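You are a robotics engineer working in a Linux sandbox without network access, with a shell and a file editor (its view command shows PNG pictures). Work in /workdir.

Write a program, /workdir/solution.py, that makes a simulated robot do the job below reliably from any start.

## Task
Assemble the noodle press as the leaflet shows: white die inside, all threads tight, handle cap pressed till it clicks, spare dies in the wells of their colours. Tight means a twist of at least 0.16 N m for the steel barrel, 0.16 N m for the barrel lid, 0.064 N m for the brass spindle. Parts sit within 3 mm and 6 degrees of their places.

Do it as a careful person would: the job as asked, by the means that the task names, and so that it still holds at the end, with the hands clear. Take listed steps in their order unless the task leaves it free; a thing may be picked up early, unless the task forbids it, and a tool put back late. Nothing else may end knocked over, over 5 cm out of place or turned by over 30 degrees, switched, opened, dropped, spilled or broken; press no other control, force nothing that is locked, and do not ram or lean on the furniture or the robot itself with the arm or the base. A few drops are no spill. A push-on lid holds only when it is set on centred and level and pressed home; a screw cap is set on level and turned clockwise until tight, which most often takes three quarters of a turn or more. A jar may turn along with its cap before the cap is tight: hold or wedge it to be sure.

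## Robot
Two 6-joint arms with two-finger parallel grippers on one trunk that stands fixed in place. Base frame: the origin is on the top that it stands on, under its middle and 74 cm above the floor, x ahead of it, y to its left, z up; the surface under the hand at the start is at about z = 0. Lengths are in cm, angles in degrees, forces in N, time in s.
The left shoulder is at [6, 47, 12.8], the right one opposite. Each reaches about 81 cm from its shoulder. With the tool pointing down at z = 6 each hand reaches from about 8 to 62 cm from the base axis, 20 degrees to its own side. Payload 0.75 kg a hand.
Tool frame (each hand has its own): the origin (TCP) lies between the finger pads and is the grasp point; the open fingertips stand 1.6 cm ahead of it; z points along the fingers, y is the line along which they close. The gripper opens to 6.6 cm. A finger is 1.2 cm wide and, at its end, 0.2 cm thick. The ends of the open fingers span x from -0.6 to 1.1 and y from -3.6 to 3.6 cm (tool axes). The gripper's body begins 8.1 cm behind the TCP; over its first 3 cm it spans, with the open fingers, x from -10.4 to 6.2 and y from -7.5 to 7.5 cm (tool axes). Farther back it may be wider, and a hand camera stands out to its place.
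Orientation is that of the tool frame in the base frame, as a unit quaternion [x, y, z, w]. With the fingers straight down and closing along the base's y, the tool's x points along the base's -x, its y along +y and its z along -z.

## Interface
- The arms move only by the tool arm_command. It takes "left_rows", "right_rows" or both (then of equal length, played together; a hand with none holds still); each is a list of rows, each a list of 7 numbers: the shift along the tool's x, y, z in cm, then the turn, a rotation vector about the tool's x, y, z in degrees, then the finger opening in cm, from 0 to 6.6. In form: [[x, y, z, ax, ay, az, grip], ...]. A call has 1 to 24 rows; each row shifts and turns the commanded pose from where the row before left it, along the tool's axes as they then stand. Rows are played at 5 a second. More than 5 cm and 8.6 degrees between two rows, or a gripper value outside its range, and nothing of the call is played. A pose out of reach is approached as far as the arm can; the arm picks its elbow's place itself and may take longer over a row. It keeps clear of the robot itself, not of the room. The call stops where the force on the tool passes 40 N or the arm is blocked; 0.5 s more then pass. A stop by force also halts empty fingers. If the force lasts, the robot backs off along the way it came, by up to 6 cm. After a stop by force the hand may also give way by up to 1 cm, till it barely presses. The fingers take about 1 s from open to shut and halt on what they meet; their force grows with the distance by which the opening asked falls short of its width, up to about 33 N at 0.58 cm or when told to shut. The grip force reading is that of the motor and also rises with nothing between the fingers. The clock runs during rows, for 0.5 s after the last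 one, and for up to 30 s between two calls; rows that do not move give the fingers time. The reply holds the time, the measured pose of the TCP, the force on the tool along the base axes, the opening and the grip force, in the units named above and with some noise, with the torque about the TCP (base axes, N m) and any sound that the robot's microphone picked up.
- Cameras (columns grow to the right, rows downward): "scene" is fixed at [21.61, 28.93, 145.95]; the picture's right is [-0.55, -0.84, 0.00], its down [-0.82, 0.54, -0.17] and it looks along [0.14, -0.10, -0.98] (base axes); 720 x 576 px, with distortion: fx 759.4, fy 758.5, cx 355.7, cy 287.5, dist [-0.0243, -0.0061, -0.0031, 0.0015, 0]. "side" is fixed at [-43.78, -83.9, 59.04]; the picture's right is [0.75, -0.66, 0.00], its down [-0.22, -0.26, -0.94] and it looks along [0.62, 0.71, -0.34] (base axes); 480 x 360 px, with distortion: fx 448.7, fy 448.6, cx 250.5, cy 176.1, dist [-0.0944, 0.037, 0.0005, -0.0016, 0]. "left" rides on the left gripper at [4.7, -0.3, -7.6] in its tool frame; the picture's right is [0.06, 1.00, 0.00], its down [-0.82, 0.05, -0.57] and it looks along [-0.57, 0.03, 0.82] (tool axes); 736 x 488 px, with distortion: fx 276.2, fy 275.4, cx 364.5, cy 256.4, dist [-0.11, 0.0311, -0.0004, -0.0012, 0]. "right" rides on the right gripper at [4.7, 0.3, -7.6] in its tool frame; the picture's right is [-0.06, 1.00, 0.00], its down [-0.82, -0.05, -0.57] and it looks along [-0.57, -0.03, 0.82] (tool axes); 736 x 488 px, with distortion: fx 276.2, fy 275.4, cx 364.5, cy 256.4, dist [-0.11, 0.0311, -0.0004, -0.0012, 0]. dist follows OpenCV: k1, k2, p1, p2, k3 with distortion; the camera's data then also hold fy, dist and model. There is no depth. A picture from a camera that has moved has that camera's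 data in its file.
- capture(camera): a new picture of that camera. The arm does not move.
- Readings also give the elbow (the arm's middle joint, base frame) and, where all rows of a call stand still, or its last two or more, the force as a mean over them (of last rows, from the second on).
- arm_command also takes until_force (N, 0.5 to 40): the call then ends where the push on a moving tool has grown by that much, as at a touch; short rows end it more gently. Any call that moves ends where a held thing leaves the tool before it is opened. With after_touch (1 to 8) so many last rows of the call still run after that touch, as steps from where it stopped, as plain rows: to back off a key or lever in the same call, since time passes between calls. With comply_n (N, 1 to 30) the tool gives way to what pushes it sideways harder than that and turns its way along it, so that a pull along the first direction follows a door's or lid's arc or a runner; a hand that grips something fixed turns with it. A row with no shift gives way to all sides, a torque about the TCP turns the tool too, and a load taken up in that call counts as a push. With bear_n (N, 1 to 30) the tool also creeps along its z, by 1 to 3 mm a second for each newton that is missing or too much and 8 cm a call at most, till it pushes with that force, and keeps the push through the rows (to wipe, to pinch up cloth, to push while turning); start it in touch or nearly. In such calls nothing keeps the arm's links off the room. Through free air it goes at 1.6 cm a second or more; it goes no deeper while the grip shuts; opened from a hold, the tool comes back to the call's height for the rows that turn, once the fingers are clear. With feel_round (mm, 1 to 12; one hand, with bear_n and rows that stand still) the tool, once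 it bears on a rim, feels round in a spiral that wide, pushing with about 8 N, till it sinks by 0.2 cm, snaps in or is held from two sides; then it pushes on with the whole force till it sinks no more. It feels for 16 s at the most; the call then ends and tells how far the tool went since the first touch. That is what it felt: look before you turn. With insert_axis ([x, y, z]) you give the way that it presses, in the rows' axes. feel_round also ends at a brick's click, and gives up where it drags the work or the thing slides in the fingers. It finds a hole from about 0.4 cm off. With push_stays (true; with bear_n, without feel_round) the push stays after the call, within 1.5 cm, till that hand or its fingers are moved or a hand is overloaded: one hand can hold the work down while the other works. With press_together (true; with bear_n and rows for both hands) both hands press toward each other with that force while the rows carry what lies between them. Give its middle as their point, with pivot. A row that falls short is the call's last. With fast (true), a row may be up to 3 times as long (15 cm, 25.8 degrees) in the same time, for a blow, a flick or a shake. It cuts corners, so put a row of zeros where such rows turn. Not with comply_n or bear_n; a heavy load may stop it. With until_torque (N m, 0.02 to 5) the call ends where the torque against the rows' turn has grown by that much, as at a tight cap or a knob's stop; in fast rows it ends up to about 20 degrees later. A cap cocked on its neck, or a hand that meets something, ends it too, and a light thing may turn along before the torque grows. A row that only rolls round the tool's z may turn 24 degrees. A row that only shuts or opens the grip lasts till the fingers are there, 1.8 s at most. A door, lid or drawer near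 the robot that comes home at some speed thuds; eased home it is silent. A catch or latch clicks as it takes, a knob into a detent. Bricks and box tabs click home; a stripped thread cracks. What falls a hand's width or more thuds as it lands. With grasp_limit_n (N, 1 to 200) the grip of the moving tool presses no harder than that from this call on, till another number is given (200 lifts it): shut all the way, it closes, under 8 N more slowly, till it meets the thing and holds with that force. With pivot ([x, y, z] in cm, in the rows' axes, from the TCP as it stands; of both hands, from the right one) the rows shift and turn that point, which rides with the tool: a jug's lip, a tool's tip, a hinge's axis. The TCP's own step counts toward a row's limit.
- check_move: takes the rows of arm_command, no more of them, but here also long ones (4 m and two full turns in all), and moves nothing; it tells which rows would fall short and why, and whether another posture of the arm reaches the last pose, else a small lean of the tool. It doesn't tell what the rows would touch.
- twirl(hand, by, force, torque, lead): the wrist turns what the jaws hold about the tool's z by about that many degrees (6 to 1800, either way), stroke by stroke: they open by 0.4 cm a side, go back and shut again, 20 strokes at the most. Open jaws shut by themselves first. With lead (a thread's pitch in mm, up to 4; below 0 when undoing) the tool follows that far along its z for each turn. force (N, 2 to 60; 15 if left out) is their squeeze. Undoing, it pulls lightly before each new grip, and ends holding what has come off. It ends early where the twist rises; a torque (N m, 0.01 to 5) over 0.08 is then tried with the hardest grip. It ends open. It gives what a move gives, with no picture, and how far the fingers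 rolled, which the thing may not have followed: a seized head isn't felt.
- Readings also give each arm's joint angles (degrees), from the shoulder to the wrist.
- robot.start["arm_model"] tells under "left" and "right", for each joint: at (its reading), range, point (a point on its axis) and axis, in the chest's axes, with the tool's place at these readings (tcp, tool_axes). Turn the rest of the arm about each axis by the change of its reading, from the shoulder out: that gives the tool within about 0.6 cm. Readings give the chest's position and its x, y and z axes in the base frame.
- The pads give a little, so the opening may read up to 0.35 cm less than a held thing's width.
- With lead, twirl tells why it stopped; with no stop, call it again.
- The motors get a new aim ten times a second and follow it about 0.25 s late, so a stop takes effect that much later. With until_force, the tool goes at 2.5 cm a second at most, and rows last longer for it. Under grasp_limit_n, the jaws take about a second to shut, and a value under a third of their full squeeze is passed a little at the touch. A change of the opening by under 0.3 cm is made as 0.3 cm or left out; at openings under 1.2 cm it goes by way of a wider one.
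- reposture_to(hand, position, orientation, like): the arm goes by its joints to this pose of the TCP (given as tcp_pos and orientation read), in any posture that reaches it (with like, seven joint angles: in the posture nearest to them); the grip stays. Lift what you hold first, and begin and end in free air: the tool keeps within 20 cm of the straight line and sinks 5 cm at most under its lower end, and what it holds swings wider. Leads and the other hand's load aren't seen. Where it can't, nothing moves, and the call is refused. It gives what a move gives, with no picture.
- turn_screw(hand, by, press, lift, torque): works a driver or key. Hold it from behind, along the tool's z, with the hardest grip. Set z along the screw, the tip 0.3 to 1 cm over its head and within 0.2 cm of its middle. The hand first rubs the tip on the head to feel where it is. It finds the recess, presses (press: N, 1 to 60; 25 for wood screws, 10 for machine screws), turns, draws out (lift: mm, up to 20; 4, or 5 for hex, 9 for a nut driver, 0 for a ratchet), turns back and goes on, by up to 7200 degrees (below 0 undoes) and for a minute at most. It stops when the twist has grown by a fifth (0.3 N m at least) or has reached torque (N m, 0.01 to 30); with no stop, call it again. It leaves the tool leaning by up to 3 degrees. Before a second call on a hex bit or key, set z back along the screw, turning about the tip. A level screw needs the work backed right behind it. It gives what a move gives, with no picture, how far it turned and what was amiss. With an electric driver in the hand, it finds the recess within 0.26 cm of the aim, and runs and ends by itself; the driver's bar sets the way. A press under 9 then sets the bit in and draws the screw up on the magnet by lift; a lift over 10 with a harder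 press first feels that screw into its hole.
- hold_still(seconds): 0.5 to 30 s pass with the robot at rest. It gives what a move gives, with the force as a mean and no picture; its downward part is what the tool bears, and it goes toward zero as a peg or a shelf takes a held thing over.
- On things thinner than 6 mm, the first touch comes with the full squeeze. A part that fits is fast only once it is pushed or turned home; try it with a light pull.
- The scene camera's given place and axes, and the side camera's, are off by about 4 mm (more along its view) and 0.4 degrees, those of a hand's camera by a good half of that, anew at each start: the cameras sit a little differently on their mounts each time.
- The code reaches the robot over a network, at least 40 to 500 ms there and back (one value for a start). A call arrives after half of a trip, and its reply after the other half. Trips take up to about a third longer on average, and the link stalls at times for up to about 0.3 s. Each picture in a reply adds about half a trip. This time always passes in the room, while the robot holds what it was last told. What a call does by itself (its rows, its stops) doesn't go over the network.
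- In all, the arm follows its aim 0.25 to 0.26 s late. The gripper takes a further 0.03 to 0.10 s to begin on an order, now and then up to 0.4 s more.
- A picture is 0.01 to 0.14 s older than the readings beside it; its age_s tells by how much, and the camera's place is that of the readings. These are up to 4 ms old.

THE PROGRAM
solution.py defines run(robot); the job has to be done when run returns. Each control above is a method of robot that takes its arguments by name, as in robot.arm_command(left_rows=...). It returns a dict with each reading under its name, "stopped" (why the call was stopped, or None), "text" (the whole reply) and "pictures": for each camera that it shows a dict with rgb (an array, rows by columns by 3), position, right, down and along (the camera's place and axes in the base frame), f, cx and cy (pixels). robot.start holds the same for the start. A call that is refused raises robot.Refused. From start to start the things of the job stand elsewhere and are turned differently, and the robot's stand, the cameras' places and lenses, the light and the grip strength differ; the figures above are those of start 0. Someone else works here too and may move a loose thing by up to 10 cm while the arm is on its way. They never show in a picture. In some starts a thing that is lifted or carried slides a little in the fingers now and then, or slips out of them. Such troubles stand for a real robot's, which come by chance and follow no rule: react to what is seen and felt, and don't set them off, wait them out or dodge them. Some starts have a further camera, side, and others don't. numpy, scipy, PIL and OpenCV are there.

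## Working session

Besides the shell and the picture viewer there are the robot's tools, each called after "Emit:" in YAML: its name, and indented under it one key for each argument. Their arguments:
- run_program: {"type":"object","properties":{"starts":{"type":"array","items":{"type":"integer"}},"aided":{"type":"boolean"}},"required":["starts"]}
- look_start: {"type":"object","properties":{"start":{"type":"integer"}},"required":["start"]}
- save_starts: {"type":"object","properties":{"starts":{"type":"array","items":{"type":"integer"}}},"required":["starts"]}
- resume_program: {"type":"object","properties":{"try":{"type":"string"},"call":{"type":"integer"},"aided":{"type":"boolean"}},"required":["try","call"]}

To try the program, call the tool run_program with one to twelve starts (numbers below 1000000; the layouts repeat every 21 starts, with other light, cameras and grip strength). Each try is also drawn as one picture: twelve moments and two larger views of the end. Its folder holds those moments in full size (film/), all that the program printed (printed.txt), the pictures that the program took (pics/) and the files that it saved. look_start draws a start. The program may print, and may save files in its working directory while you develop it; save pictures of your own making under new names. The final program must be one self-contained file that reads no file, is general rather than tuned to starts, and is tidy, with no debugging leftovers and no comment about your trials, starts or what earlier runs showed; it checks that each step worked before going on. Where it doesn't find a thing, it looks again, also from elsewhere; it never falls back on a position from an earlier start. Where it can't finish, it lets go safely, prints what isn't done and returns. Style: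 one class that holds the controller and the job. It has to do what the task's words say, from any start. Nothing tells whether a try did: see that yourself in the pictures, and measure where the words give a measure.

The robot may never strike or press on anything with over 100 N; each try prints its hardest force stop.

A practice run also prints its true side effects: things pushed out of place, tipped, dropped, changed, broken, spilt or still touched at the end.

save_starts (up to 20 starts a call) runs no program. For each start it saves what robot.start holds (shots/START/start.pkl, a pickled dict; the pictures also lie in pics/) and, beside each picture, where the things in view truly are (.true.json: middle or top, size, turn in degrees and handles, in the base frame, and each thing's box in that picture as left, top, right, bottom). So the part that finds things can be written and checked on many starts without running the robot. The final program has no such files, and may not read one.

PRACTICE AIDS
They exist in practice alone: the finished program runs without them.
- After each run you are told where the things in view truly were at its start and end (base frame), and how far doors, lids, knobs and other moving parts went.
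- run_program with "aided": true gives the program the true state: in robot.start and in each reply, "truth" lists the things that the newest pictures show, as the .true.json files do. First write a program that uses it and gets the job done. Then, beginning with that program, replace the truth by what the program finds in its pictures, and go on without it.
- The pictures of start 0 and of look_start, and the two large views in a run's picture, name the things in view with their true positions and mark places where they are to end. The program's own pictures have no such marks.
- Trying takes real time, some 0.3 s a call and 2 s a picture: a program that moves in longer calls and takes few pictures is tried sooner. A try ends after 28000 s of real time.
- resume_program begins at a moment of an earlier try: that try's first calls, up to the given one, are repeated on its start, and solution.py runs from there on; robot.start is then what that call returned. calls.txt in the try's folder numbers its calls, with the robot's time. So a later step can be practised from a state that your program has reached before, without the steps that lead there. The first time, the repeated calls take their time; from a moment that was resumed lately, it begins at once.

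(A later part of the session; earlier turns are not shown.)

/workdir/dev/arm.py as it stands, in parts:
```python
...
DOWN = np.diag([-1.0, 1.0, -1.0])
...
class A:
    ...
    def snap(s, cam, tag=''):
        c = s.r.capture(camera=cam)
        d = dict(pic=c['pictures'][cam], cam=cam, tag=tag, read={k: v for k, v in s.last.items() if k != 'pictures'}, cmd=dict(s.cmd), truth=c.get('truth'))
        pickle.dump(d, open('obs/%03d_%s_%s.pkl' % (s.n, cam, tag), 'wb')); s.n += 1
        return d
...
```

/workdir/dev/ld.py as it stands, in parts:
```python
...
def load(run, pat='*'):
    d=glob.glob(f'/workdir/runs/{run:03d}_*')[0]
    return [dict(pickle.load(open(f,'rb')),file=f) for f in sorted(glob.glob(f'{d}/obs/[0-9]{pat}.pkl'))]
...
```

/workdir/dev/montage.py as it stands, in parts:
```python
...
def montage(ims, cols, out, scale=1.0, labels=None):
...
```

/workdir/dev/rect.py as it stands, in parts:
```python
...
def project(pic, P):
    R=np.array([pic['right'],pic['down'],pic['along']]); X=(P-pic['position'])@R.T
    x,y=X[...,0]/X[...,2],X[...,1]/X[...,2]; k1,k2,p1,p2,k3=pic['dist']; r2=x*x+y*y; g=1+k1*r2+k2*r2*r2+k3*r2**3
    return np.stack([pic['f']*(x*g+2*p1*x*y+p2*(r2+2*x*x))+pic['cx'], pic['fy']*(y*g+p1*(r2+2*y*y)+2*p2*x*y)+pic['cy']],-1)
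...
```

View /workdir/out/m.png

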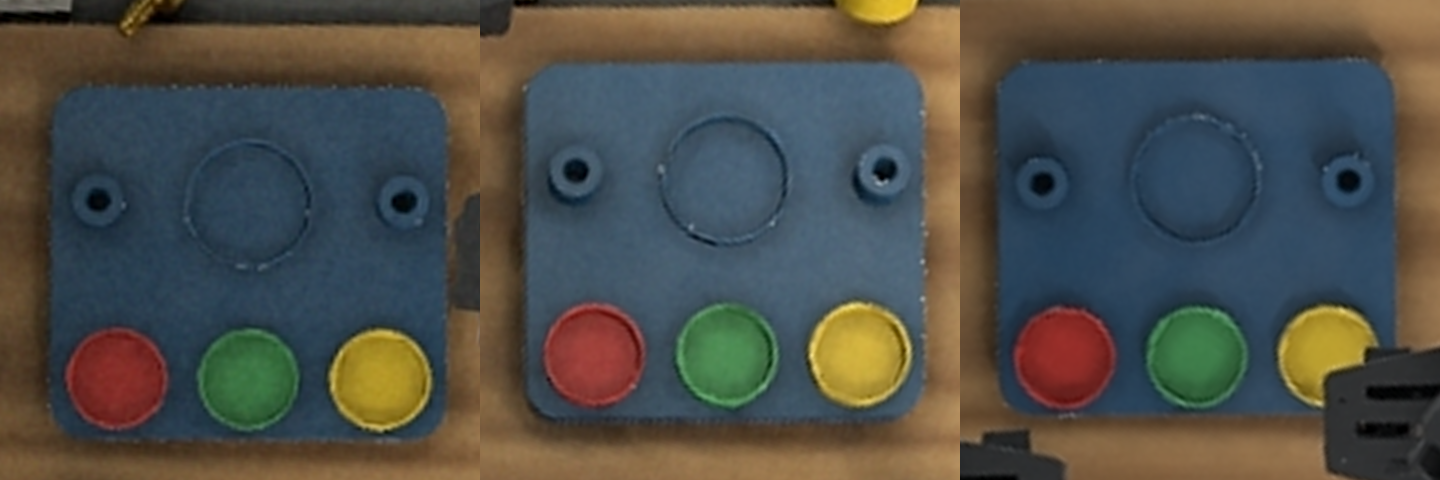

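```bash
cd /workdir/dev; cat > vis.py <<'EOF'
import numpy as np, cv2
from scipy.spatial.transform import Rotation as Rot


def pose(R=None, p=(0, 0, 0)):
    T = np.eye(4)
    if R is not None:
        T[:3, :3] = R
    T[:3, 3] = p
    return T


def inv(T):
    return pose(T[:3, :3].T, -T[:3, :3].T @ T[:3, 3])


def apply(T, P):
    return np.asarray(P, float) @ T[:3, :3].T + T[:3, 3]


def rot(v):
    """Rotation matrix of a rotation vector in radians."""
    return cv2.Rodrigues(np.asarray(v, float))[0]


def rotvec(R):
    return Rot.from_matrix(R).as_rotvec()


def rx(a): return rot([np.radians(a), 0, 0])
def ry(a): return rot([0, np.radians(a), 0])
def rz(a): return rot([0, 0, np.radians(a)])
def unit(v): return v / (np.linalg.norm(v, axis=-1, keepdims=True) + 1e-12)


class Lathe:
    """Solid of revolution; its (r, z) outline runs counter-clockwise."""

    def __init__(self, outline, at=None, mute=()):
        self.at = np.eye(4) if at is None else at
        self.back = inv(self.at)
        self.a = np.array(outline, float)
        self.b = np.roll(self.a, -1, 0)
        d = unit(self.b - self.a)
        self.n = np.stack([d[:, 1], -d[:, 0]], 1)
        self.real = (self.a[:, 0] + self.b[:, 0]) > 0
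        self.crease = (self.n * np.roll(self.n, 1, 0)).sum(1) < np.cos(np.radians(25))
        self.shown = self.a[:, 0] > 0
        self.shown[list(mute)] = False
        self.mid = np.array([0, 0, (self.a[:, 1].min() + self.a[:, 1].max()) / 2])
        self.radius = np.hypot(self.a[:, 0], self.a[:, 1] - self.mid[2]).max()

    def edges(self, eye, step):
        eye = apply(self.back, eye)
        P, D, N = [], [], []
        for i in np.flatnonzero(self.shown):
            r, z = self.a[i]
            k = int(np.clip(2 * np.pi * r / step, 10, 120))
            f = (np.arange(k) + 0.37 * i) * 2 * np.pi / k
            c, s = np.cos(f), np.sin(f)
            p = np.stack([r * c, r * s, np.full(k, z)], 1)
            out, up = eye[0] * c + eye[1] * s - r, eye[2] - z
            n0, n1 = self.n[i - 1], self.n[i]
            f0, f1 = n0[0] * out + n0[1] * up > 0, n1[0] * out + n1[1] * up > 0
            keep = (f0 | f1) if self.crease[i] else (f0 != f1)
            m = unit(n0 + n1)
            P.append(p[keep])
            D.append(np.stack([-s, c, 0 * c], 1)[keep])
            N.append(np.stack([m[0] * c, m[0] * s, np.full(k, m[1])], 1)[keep])
        rho, aim = np.hypot(eye[0], eye[1]) + 1e-9, np.arctan2(eye[1], eye[0])
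        for a, b, n in zip(self.a, self.b, self.n):
            if n[0] < 0.05:
                continue
            c = (a[0] - n[1] * (eye[2] - a[1]) / n[0]) / rho
            if abs(c) >= 1:
                continue
            k = int(np.linalg.norm(b - a) / step + 0.7)
            t = a + np.outer((np.arange(k) + 0.5) / max(k, 1), b - a)
            for f in (aim + np.arccos(c), aim - np.arccos(c)):
                M = np.array([[np.cos(f), np.sin(f), 0], [0, 0, 1]])
                P.append(t @ M)
                D.append(np.tile(unit(b - a) @ M, (k, 1)))
                N.append(np.tile(n @ M, (k, 1)))
        R = self.at[:3, :3].T
        return apply(self.at, np.vstack(P)), np.vstack(D) @ R, np.vstack(N) @ R

    def hides(self, P, eye):
        P, eye = apply(self.back, P), apply(self.back, eye)
        d = eye - P
        t = np.clip(((self.mid - P) * d).sum(1) / (d * d).sum(1), 0, 1)
        near = np.linalg.norm(P + t[:, None] * d - self.mid, axis=1) < self.radius
        out = np.zeros(len(P), bool)
        if not near.any():
            return out
        (x, y, z), (dx, dy, dz) = P[near].T[:, :, None], d[near].T[:, :, None]
        a, b = self.a[self.real], self.b[self.real]
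        flat = np.abs(a[:, 1] - b[:, 1]) < 1e-6
        with np.errstate(all='ignore'):
            t = (a[flat, 1] - z) / dz
            r = np.hypot(x + t * dx, y + t * dy)
            hit = ((t > 0) & (t < 1) & ((r - a[flat, 0]) * (r - b[flat, 0]) <= 0)).any(1)
            a, b = a[~flat], b[~flat]
            k = (b[:, 0] - a[:, 0]) / (b[:, 1] - a[:, 1])
            r0, dr = a[:, 0] + k * (z - a[:, 1]), k * dz
            A, B, C = dx * dx + dy * dy - dr * dr, x * dx + y * dy - r0 * dr, x * x + y * y - r0 * r0
            root = np.sqrt(B * B - A * C)
            for t in ((-B - root) / A, (-B + root) / A):
                h = z + t * dz
                hit |= ((t > 0) & (t < 1) & ((h - a[:, 1]) * (h - b[:, 1]) <= 0)).any(1)
        out[near] = hit
        return out


class Prism:
    """Convex prism over a counter-clockwise polygon."""

    def __init__(self, polygon, z0, z1, at=None, mute=(), floor=True):
        self.at = np.eye(4) if at is None else at
        self.back = inv(self.at)
        self.a = np.array(polygon, float)
        self.b = np.roll(self.a, -1, 0)
        self.z, self.floor = (z0, z1), floor
        d = unit(self.b - self.a)
        self.n = np.stack([d[:, 1], -d[:, 0], 0 * d[:, 0]], 1)
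        self.shown = np.ones(len(d), bool)
        self.shown[list(mute)] = False
        self.planes = np.vstack([self.n, [[0, 0, -1], [0, 0, 1]]])
        self.offsets = np.r_[(self.n[:, :2] * self.a).sum(1), -z0, z1]

    def edges(self, eye, step):
        front = self.planes @ apply(self.back, eye) > self.offsets
        P, D, N = [np.zeros((0, 3))], [np.zeros((0, 3))], [np.zeros((0, 3))]

        def line(a, b, n):
            k = int(np.linalg.norm(b - a) / step + 0.6)
            P.append(a + np.outer((np.arange(k) + 0.5) / max(k, 1), b - a))
            D.append(np.tile(unit(b - a), (k, 1)))
            N.append(np.tile(unit(n), (k, 1)))
        for i in np.flatnonzero(self.shown):
            for cap in (-2, -1)[not self.floor:]:
                if front[i] or front[cap]:
                    line(np.r_[self.a[i], self.z[cap]], np.r_[self.b[i], self.z[cap]], self.n[i] + self.planes[cap])
            j = (i - 1) % len(self.a)
            if self.shown[j] and (front[i] != front[j] or front[i] and self.n[i] @ self.n[j] < 0.7):
                line(np.r_[self.a[i], self.z[0]], np.r_[self.a[i], self.z[1]], self.n[i] + self.n[j])
        R = self.at[:3, :3].T
        return apply(self.at, np.vstack(P)), np.vstack(D) @ R, np.vstack(N) @ R

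    def hides(self, P, eye):
        P, eye = apply(self.back, P), apply(self.back, eye)
        return ray_hits(P, eye, self.planes, self.offsets)


def ray_hits(P, eye, planes, offsets):
    gap, rate = offsets - P @ planes.T, (eye - P) @ planes.T
    t = gap / np.where(np.abs(rate) < 1e-9, 1e-9, rate)
    return np.where(rate < -1e-9, t, 0).max(1, initial=0) < np.where(rate >= -1e-9, t, 1).min(1, initial=1)


class Shape:
    def __init__(self, *solids):
        self.solids = solids

    def hides(self, P, eye):
        out = np.zeros(len(P), bool)
        for s in self.solids:
            if not out.all():
                out[~out] = s.hides(P[~out], eye)
        return out

    def edges(self, eye, step):
        """Points, directions and outward nudges of the edges that are seen from eye."""
        P, D, N = (np.vstack(x) for x in zip(*(s.edges(eye, step) for s in self.solids)))
        Q = P + 0.02 * N
        seen = ~self.hides(Q, eye)
        return P[seen], D[seen], Q[seen]


class View:
    def __init__(self, pic):
        self.rgb = pic['rgb']
        U, _, Vt = np.linalg.svd(np.array([pic['right'], pic['down'], pic['along']], float).T)
        self.T = pose(U @ Vt, pic['position'])
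        self.f = np.array([pic['f'], pic.get('fy', pic['f'])])
        self.c = np.array([pic['cx'], pic['cy']])
        self.dist = np.array(pic.get('dist', np.zeros(5)), float)
        self.size = np.array(self.rgb.shape[1::-1])
        self.img = cv2.GaussianBlur(self.rgb.astype(np.float32), (0, 0), 0.6)

    def pixels(self, X):
        z = np.maximum(X[..., 2], 1e-3)
        x, y = X[..., 0] / z, X[..., 1] / z
        k1, k2, p1, p2, k3 = self.dist
        r2 = np.minimum(x * x + y * y, 9)
        g = 1 + r2 * (k1 + r2 * (k2 + r2 * k3))
        return np.stack([x * g + 2 * p1 * x * y + p2 * (r2 + 2 * x * x),
                         y * g + p1 * (r2 + 2 * y * y) + 2 * p2 * x * y], -1) * self.f + self.c

    def rays(self, uv):
        K = np.array([[self.f[0], 0, self.c[0]], [0, self.f[1], self.c[1]], [0, 0, 1]])
        xy = cv2.undistortPointsIter(np.array(uv, float).reshape(-1, 1, 2), K, self.dist, None, None, (3, 30, 1e-9))[:, 0]
        return np.c_[xy, np.ones(len(xy))]

    def inside(self, uv, margin=3):
        return ((uv > margin) & (uv < self.size - 1 - margin)).all(-1)

    def normals(self, X, D):
        uv = self.pixels(X)
        t = unit(self.pixels(X + 0.01 * D) - uv)
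        return uv, np.stack([-t[:, 1], t[:, 0]], 1)

    def peaks(self, uv, n, reach, keep=4):
        """Offsets and strengths of the strongest picture edges across each model edge."""
        s = np.arange(-reach - 1, reach + 1.1, 0.5)
        t = np.stack([n[:, 1], -n[:, 0]], 1)
        line = uv[:, None] + s[None, :, None] * n[:, None]
        rows = [cv2.remap(self.img, (line + k * t[:, None]).astype(np.float32), None, cv2.INTER_CUBIC, borderMode=cv2.BORDER_REPLICATE) for k in (-1.2, 0, 1.2)]
        mean = sum(rows) / 3
        across = np.sqrt(((mean[:, 2:] - mean[:, :-2]) ** 2).mean(2))
        along = np.sqrt(((rows[2] - rows[0])[:, 1:-1] ** 2).mean(2)) / 2.4
        level = mean[:, 1:-1].mean(2)
        a, b, c = across[:, :-2], across[:, 1:-1], across[:, 2:]
        top = (b > a) & (b >= c)
        off = s[2:-2] + 0.25 * (a - c) / np.minimum(a - 2 * b + c, -1e-6)
        g = np.maximum(b - 1.5 * along[:, 1:-1], 0) / (2.0 + 0.03 * level[:, 1:-1])
        w = np.where(top, g * g / (1 + g * g) * (1 + 0.15 * np.log1p(g)), 0)
        best = np.argsort(-w, 1)[:, :keep]
        return np.take_along_axis(np.where(top, off, 0), best, 1), np.take_along_axis(w, best, 1)
EOF
cat > bundle.py <<'EOF'
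"""Joint fit of model parameters and per-picture poses (camera <- object)."""
from vis import *
def exp6(d): return pose(rot(d[3:]), d[:3])
def finger_mask(view):
    g=cv2.GaussianBlur(view.rgb,(0,0),1.5).astype(int)
    m=((g.max(2)<75)&(g.max(2)-g.min(2)<14)).astype(np.uint8)
    m=cv2.morphologyEx(m,cv2.MORPH_OPEN,np.ones((5,5)))
    n,l,st,_=cv2.connectedComponentsWithStats(m)
    keep=[i for i in range(1,n) if st[i,4]>8000]
    return cv2.dilate(np.isin(l,keep).astype(np.uint8),np.ones((9,9)))>0
def samples(view, shape, M, px=5):
    eye=inv(M)[:3,3]; step=px*np.linalg.norm(M[:3,3])/view.f[0]
    P,D,Q=shape.edges(eye,step)
    X=apply(M,P); uv,n=view.normals(X,D@M[:3,:3].T)
    ok=view.inside(uv)&(X[:,2]>1)
    if getattr(view,'mask',None) is not None:
        i=uv[ok].round().astype(int); ok[ok]=~view.mask[i[:,1],i[:,0]]
    return P[ok],uv[ok],n[ok],step
def soft(off,w,d,sig):
    e=w*np.exp(-0.5*((off-d[:,None])/sig)**2); s=e.sum(1)
    return (e*off).sum(1)/(s+1e-9), s/(s+0.15)
def fit1(view,shape,M,sigs=(8,5,3,2,1.2,0.8,0.6),prior=None):
    M0=M.copy()
    for sig in sigs:
        P,uv,n,_=samples(view,shape,M)
        if len(P)<10: return M,0
        off,w=view.peaks(uv,n,int(2.5*sig+1))
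        J=np.stack([((view.pixels(apply(M@exp6(1e-4*e),P))-uv)*n).sum(1)/1e-4 for e in np.eye(6)],1)
        d=np.zeros(6)
        L=np.diag([1/2.,1/2.,1/2.,5,5,5])**2 if prior is None else np.diag(1/np.array(prior)**2)
        E=inv(M0)@M; d0=np.r_[E[:3,3],rotvec(E[:3,:3])]
        for it in range(6):
            y,c=soft(off,w,J@d,sig); c=c/sig**2/4
            d=np.linalg.solve(J.T@(J*c[:,None])+L,J.T@(c*y)-L@d0)
        M=M@exp6(d)
    y,c=soft(off,w,J@d,0.8)
    return M,c.mean()
def draw(view,shape,M,img=None,col=(0,255,0),z=1,px=4):
    if img is None: img=cv2.resize(view.rgb[:,:,::-1],None,fx=z,fy=z,interpolation=cv2.INTER_CUBIC)
    P,uv,n,_=samples(view,shape,M,px)
    for u in uv: cv2.circle(img,tuple((((u+0.5)*z-0.5)*16).round().astype(int).tolist()),12,col,-1,cv2.LINE_AA,4)
    return img
def crop(view,shape,M,size=400,px=4,show=True,grow=0.62):
    P,uv,n,_=samples(view,shape,M,px)
    c=(uv.min(0)+uv.max(0))/2; h=(uv.max(0)-uv.min(0)).max()*grow+4; z=size/2/h
    A=np.array([[z,0,size/2-z*c[0]],[0,z,size/2-z*c[1]]])
    img=cv2.warpAffine(np.ascontiguousarray(view.rgb[:,:,::-1]),A,(size,size),flags=cv2.INTER_CUBIC)
    if show:
        for u in uv@A[:,:2].T+A[:,2]: cv2.circle(img,tuple((u*16).round().astype(int).tolist()),14,(0,255,0) if show is True else show,-1,cv2.LINE_AA,4)
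    return img
def bundle(views,Ms,make,par,free,sigs=(2,1.5,1,0.8,0.6,0.6),psig=0.3):
    """make(par)->Shape. Edge points' motion with the parameters is taken by nearest neighbour."""
    from scipy.spatial import cKDTree
    par=dict(par); Ms=[M.copy() for M in Ms]; K=len(free)
    for sig in sigs:
        shape=make(par); alts=[make({**par,k:par[k]+0.002}) for k in free]
        data=[]
        for v,M in zip(views,Ms):
            P,uv,n,step=samples(v,shape,M,3)
            off,w=v.peaks(uv,n,int(2.5*sig+1))
            J=np.stack([((v.pixels(apply(M@exp6(1e-4*e),P))-uv)*n).sum(1)/1e-4 for e in np.eye(6)],1)
            G=np.zeros((len(P),K))
            for j,a in enumerate(alts):
                P2=a.edges(inv(M)[:3,3],step)[0]
                dd,ii=cKDTree(P2).query(P)
                G[:,j]=np.where(dd<0.01,((v.pixels(apply(M,P2[ii]))-uv)*n).sum(1)/0.002,0)
            data.append((off,w,J,G))
        dp=np.zeros(K); ds=[np.zeros(6) for _ in views]
        for it in range(8):
            H=np.eye(K)/psig**2; b=np.zeros(K); keep=[]
            for (off,w,J,G),d in zip(data,ds):
                y,c=soft(off,w,J@d+G@dp,sig); c=c/sig**2/4
                A=np.linalg.inv(J.T@(J*c[:,None])+np.diag([1,1,1,25,25,25])); B=J.T@(G*c[:,None]); e=J.T@(c*y)
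                H+=G.T@(G*c[:,None])-B.T@A@B; b+=G.T@(c*y)-B.T@A@e; keep.append((A,B,e))
            dp=np.linalg.solve(H,b); ds=[A@(e-B@dp) for A,B,e in keep]
        for j,k in enumerate(free): par[k]+=dp[j]
        Ms=[M@exp6(d) for M,d in zip(Ms,ds)]
    sd=np.sqrt(np.diag(np.linalg.inv(H)))
    print(' '.join('%s=%.3f(%.3f)'%(k,par[k],s) for k,s in zip(free,sd)))
    return par,Ms
EOF
cat > fit_foot.py <<'EOF'
from bundle import *; from ld import *; from montage import *
def at(x,y,z=0): return pose(None,(x,y,z))
def rounded(x0,x1,y0,y1,r,k=4):
    out=[]
    for cx,cy,a in ((x1-r,y1-r,0),(x0+r,y1-r,90),(x0+r,y0+r,180),(x1-r,y0+r,270)):
        for t in np.radians(a+np.linspace(0,90,k+1)): out.append((cx+r*np.cos(t),cy+r*np.sin(t)))
    return out
def make(p):
    t=p['t']
    return Shape(Prism(rounded(p['x0'],p['x0']+p['L'],-10,10,p['cr']),0,t,floor=False),
      Lathe([(p['ri'],t),(p['ro'],t),(p['ro'],t+p['rh']),(p['ri'],t+p['rh'])]),
      *[Lathe([(p['si'],t),(p['so'],t),(p['so'],t+p['sh']),(p['si'],t+p['sh'])],at(0,s*p['sy']),mute=[0]) for s in (-1,1)],
      *[Lathe([(0,t),(p['wo'],t),(p['wo'],t+p['wh']),(p['wi'],t+p['wh']),(p['wi'],t+p['wf']),(0,t+p['wf'])],at(p['wx'],s*p['wy'])) for s in (-1,0,1)])
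par=dict(t=1.4,x0=-11.8,L=17.8,cr=1.8,ri=2.95,ro=3.2,rh=0.4,si=0.6,so=1.3,sh=1.3,sy=7.7,wo=2.5,wi=2.25,wh=0.5,wf=0.05,wx=-8.8,wy=6.6)
if __name__=='__main__':
    O=load(4,'*foot'); V=[View(o['pic']) for o in O]; Ms=[]; W=at(42,8.8,1.2)
    sh=make(par)
    for v in V:
        v.mask=finger_mask(v)
        best=None
        for k in range(14):
            r=np.random.RandomState(k).randn(3)*0.05*(k>0)
            M,s=fit1(v,sh,inv(v.T@pose(rot(r)))@W,sigs=(12,8,5,3,2,1.2))
            if best is None or s>best[1]: best=(M,s)
        Ms.append(best[0]); print('%.2f'%best[1],end=' ')
    print()
    par,Ms=bundle(V,Ms,make,par,[k for k in par if k!='t'])
    pickle.dump((par,Ms),open('../out/foot.pkl','wb'))
    sh=make(par)
    for o,v,M in zip(O,V,Ms):
        h=o['cam']; Tr=pose(Rot.from_quat(o['read'][h+'_orientation']).as_matrix(),o['read'][h+'_tcp_pos'])
        Tt=W@inv(M)@inv(v.T)@Tr
        print(h,o['read'][h+'_joint angles'],'%.2f'%fit1(v,sh,M,(0.8,))[1],(Tt-Tr)[:3,3].round(2),np.degrees(rotvec(Tt[:3,:3]@Tr[:3,:3].T)).round(2))
    montage([crop(V[i],sh,Ms[i],800,5,grow=0.52) for i in (19,26)],2,'../out/m.png')
EOF
time python3 fit_foot.py
```

```text
0.83 0.80 0.80 0.81 0.80 0.78 0.77 0.80 0.82 0.80 0.79 0.76 0.77 0.83 0.83 0.81 0.84 0.80 0.81 0.80 0.80 0.78 0.79 0.82 0.81 0.81 0.75 0.74 0.79 0.84 0.85 0.83 
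x0=-11.822(0.004) L=17.816(0.007) cr=1.797(0.012) ri=3.042(0.002) ro=3.042(0.002) rh=0.498(0.007) si=0.630(0.003) so=1.260(0.002) sh=1.422(0.007) sy=7.619(0.003) wo=2.506(0.001) wi=2.281(0.001) wh=0.638(0.006) wf=0.648(0.006) wx=-8.820(0.003) wy=6.613(0.002)
right [56.0, 47.2, 0.0, 15.3, 0.0, 117.8, 55.8] 0.86 [ 0.06 -0.01 -0.05] [0.65 0.52 1.26]
right [54.8, 41.9, 0.0, 44.6, 0.1, 95.9, 54.6] 0.84 [-0.02  0.01 -0.06] [0.69 0.63 1.01]
right [50.5, 55.0, 0.0, 17.5, 7.7, 113.4, 53.1] 0.85 [ 0.01  0.04 -0.02] [0.79 0.69 1.11]
right [57.7, 36.7, 0.0, 54.1, -4.5, 88.4, 18.0] 0.84 [ 0.03 -0.09 -0.11] [0.57 0.59 1.  ]
right [58.1, 36.3, 0.0, 55.0, -4.8, 87.8, -21.6] 0.82 [ 0.12 -0.1  -0.04] [0.49 0.68 1.01]
right [50.9, 12.1, 0.0, 97.8, 10.5, 46.9, -36.0] 0.82 [ 0.16 -0.13 -0.01] [0.38 0.07 0.73]
right [63.2, 10.4, 0.0, 101.1, -19.9, 44.7, 33.0] 0.80 [ 0.1  -0.18 -0.1 ] [0.13 0.53 0.95]
right [67.2, -0.1, 0.0, 103.0, -19.9, 54.5, 34.3] 0.83 [ 0.07 -0.17 -0.08] [0.18 0.45 0.99]
right [58.6, 33.1, 0.0, 57.2, -4.9, 86.8, -61.0] 0.85 [ 0.16 -0.04 -0.01] [0.45 0.55 1.05]
right [58.6, 33.3, 0.0, 57.3, -4.9, 86.8, -90.9] 0.84 [ 0.16  0.01 -0.04] [0.55 0.36 1.03]
right [57.9, 36.9, 0.0, 57.7, -5.0, 82.6, -2.3] 0.82 [ 0.1  -0.09 -0.05] [0.45 0.6  1.08]
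right [56.4, 36.9, 0.0, 59.8, -4.8, 81.4, 56.3] 0.81 [-0.01 -0.05 -0.07] [0.52 0.63 1.01]
right [57.3, 34.8, 0.0, 58.2, -4.8, 86.4, 96.9] 0.80 [-0.04  0.03 -0.14] [0.62 0.63 1.08]
right [59.9, 34.9, 0.0, 39.3, -5.0, 103.0, 98.5] 0.85 [-0.03  0.07 -0.1 ] [0.61 0.35 1.2 ]
right [61.5, 41.5, 0.0, 15.3, -5.7, 120.5, 69.1] 0.85 [ 0.15  0.02 -0.08] [0.48 0.52 1.37]
right [59.2, 34.0, 0.0, 48.0, -5.0, 97.2, 68.9] 0.84 [ 0.01  0.   -0.1 ] [0.6  0.64 1.15]
left [50.0, 30.0, 0.0, 48.0, -0.4, 101.9, 49.9] 0.87 [0.28 0.34 0.08] [ 1.44 -0.39 -0.75]
left [48.9, 31.5, 0.0, 59.7, -0.4, 88.3, 49.1] 0.85 [0.3  0.29 0.06] [ 1.54 -0.35 -1.  ]
left [42.6, 51.1, 0.0, 27.5, 10.1, 111.9, 45.7] 0.85 [ 0.19  0.28 -0.06] [ 1.49 -0.2  -0.85]
left [49.0, 34.2, 0.0, 59.3, -0.2, 88.3, 9.3] 0.86 [0.31 0.1  0.04] [ 1.42 -0.22 -0.97]
left [49.3, 34.1, 0.0, 59.5, -0.5, 88.2, -30.0] 0.86 [ 0.24 -0.02  0.03] [ 1.29 -0.15 -1.04]
left [39.8, 12.8, 0.0, 97.5, 19.1, 53.5, -49.5] 0.85 [ 0.05 -0.1  -0.08] [ 1.22 -0.06 -1.58]
left [52.1, 8.5, 0.0, 103.5, -7.3, 44.7, 15.9] 0.85 [0.33 0.07 0.04] [ 1.43 -0.56 -1.29]
left [53.8, -3.2, 0.0, 105.0, -7.6, 54.7, 16.5] 0.85 [ 0.38  0.11 -0.01] [ 1.41 -0.67 -1.08]
left [49.6, 30.9, 0.0, 61.8, -0.3, 87.1, -69.6] 0.87 [ 0.11 -0.05  0.04] [ 1.32  0.01 -0.99]
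left [49.7, 31.0, 0.0, 61.8, -0.6, 87.3, -99.8] 0.86 [-0.03 -0.02  0.05] [ 1.4   0.06 -0.98]
left [49.5, 34.4, 0.0, 62.5, -0.5, 82.4, -10.6] 0.85 [0.3  0.05 0.03] [ 1.33 -0.19 -1.12]
left [48.0, 34.5, 0.0, 63.6, -0.4, 82.1, 47.4] 0.82 [0.3  0.28 0.04] [ 1.5  -0.23 -1.16]
left [48.4, 32.7, 0.0, 62.7, -0.5, 86.4, 88.1] 0.84 [0.17 0.41 0.06] [ 1.58 -0.19 -1.12]
left [50.3, 32.8, 0.0, 43.5, -0.5, 103.4, 90.0] 0.86 [0.18 0.38 0.07] [ 1.67 -0.35 -0.67]
left [51.5, 40.5, 0.0, 14.4, -0.6, 124.8, 55.5] 0.87 [0.12 0.44 0.01] [ 1.22 -0.33 -0.34]
left [50.0, 31.9, 0.0, 50.1, -0.6, 99.9, 54.0] 0.87 [0.3  0.33 0.09] [ 1.51 -0.35 -0.84]
real	0m40.285s
user	0m40.171s
sys	0m0.300s
```

View /workdir/out/m.png

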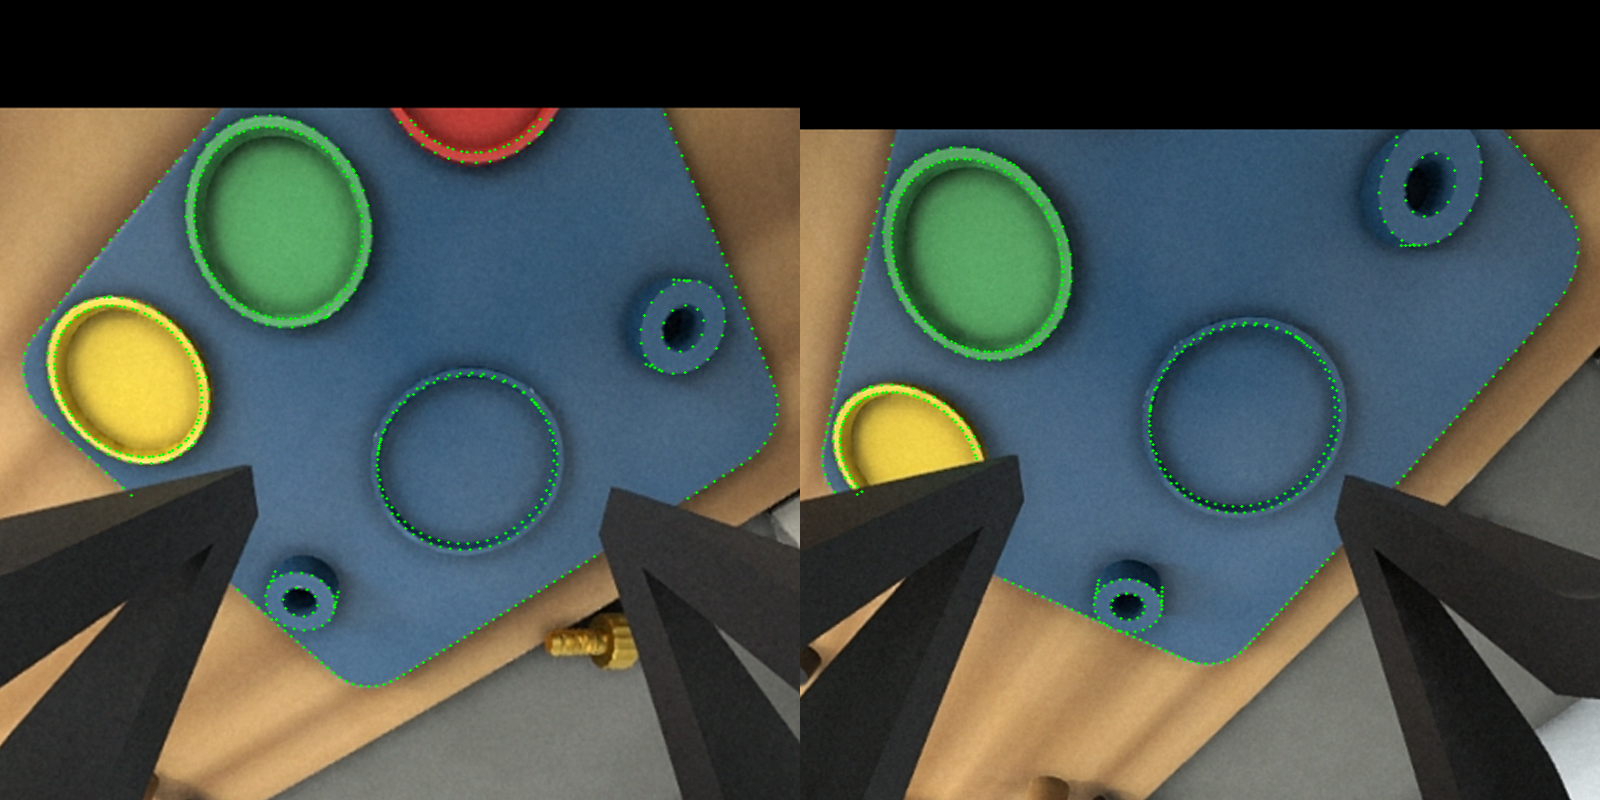

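```bash
cd /workdir/dev; cat > kin.py <<'EOF'
from vis import *
USED = [0, 1, 3, 4, 5, 6]
class Kin:
    def __init__(self, start, hand):
        m = start['arm_model'][hand]
        chest = np.array([0, 0, 12.8])
        self.at = np.radians(m['at'])[USED]
        self.limits = np.radians(m['range'])[USED]
        self.points = np.array(m['point'])[USED] + chest
        self.axes = unit(np.array(m['axis'])[USED])
        U, _, Vt = np.linalg.svd(np.array(m['tool_axes']).T)
        self.tool = pose(U @ Vt, np.array(m['tcp']) + chest)
    def forward(self, q):
        T, J = np.eye(4), np.zeros((6, 6))
        for j in range(6):
            J[:3, j], J[3:, j] = apply(T, self.points[j]), T[:3, :3] @ self.axes[j]
            R = rot(self.axes[j] * (q[j] - self.at[j]))
            T = T @ pose(R, self.points[j] - R @ self.points[j])
        T = T @ self.tool
        J[:3] = np.cross(J[3:].T, T[:3, 3] - J[:3].T).T
        return T, J
    def solve(self, T, q):
        q = np.array(q, float); W = np.array([1, 1, 1, 20, 20, 20.])
        for _ in range(40):
            F, J = self.forward(q)
            e = W * np.r_[T[:3, 3] - F[:3, 3], rotvec(T[:3, :3] @ F[:3, :3].T)]
            if np.abs(e).max() < 1e-4: break
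            J = J * W[:, None]
            d = np.linalg.solve(J.T @ J + 0.05 * np.eye(6), J.T @ e)
            q += d * min(1, 0.4 / np.abs(d).max())
        return q, np.abs(e).max()
def read_pose(r, h): return pose(Rot.from_quat(r[h + '_orientation']).as_matrix(), r[h + '_tcp_pos'])
def read_q(r, h): return np.radians(r[h + '_joint angles'])[USED]
EOF
cat >> arm.py <<'EOF'
from kin import *
class B(A):
    """absolute moves that stay in reach; logs every call"""
    def __init__(s, robot):
        super().__init__(robot); s.kin = {h: Kin(robot.start, h) for h in s.cmd}; s.log = []
    def can(s, h, p, R):
        q, e = s.kin[h].solve(pose(R, p), read_q(s.last, h))
        L = s.kin[h].limits
        return e < 0.01 and q[2] > np.radians(22) and (q > L[:, 0] + 0.05).all() and (q < L[:, 1] - 0.05).all()
    def move(s, h, p, R, g=None, tag='', **kw):
        r = super().move(h, p, R, g, **kw); s.note(h, tag); return r
    def note(s, h, tag=''):
        s.log.append(dict(h=h, tag=tag, cmd=pose(s.cmd[h][1], s.cmd[h][0]), read={k: v for k, v in s.last.items() if k not in ('pictures', 'text')}))
    def save(s): pickle.dump(s.log, open('obs/log.pkl', 'wb'))
    def look(s, h, target, dist, yaw, pitch, tag='', up=12):
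        R = rz(yaw) @ ry(pitch) @ DOWN
        d = np.array([-np.sin(np.radians(up)), 0, np.cos(np.radians(up))])
        p = np.array(target) - R @ (np.array([4.7, 0, -7.6]) + dist * d)
        if not s.can(h, p, R): print('skip', h, tag, dist, yaw, pitch); return
        s.move(h, p, R, quiet=True)
        return s.snap(h, tag)
EOF
cat > ../solution.py <<'EOF'
import sys; sys.path.insert(0, '/workdir/dev')
from arm import *
def run(robot):
    a = B(robot); rng = np.random.RandomState(1)
    F = np.array([39.1, 8.8, 2.0])
    a.move('right', [25, -30, 25], DOWN); a.move('left', [25, 35, 25], DOWN)
    for h, s in (('left', 1), ('right', -1)):
        n = 0
        while n < 22:
            p = np.array([rng.uniform(18, 46), s * rng.uniform(0, 42), rng.uniform(14, 26)])
            yaw = np.degrees(np.arctan2(F[1] - p[1], F[0] - p[0] + 4)) + rng.uniform(-30, 30)
            far = np.hypot(*(F - p)[:2])
            R = rz(np.clip(yaw, -120, 120)) @ ry(-np.clip(np.degrees(np.arctan2(far, p[2] + 6)) - 15, 0, 40) + rng.uniform(-10, 10)) @ rx(rng.uniform(-12, 12)) @ DOWN
            if not a.can(h, p, R): continue
            a.move(h, p, R, quiet=True); a.snap(h, 'cal'); n += 1
        a.move(h, [25, 33 * s, 25], DOWN)
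    h = 'left'; P = np.array([42, 10, 14.])
    a.move(h, P, DOWN)
    for ax in range(3):
        for k in [1] * 8 + [-1] * 12 + [1] * 8:
            P = P + np.eye(3)[ax] * 0.2 * k; a.move(h, P, DOWN, quiet=True, tag='step%d' % ax)
    for k in range(5):
        a.last = robot.hold_still(seconds=2); a.note(h, 'wait')
    a.save()
EOF
```

```text
(no output)
```

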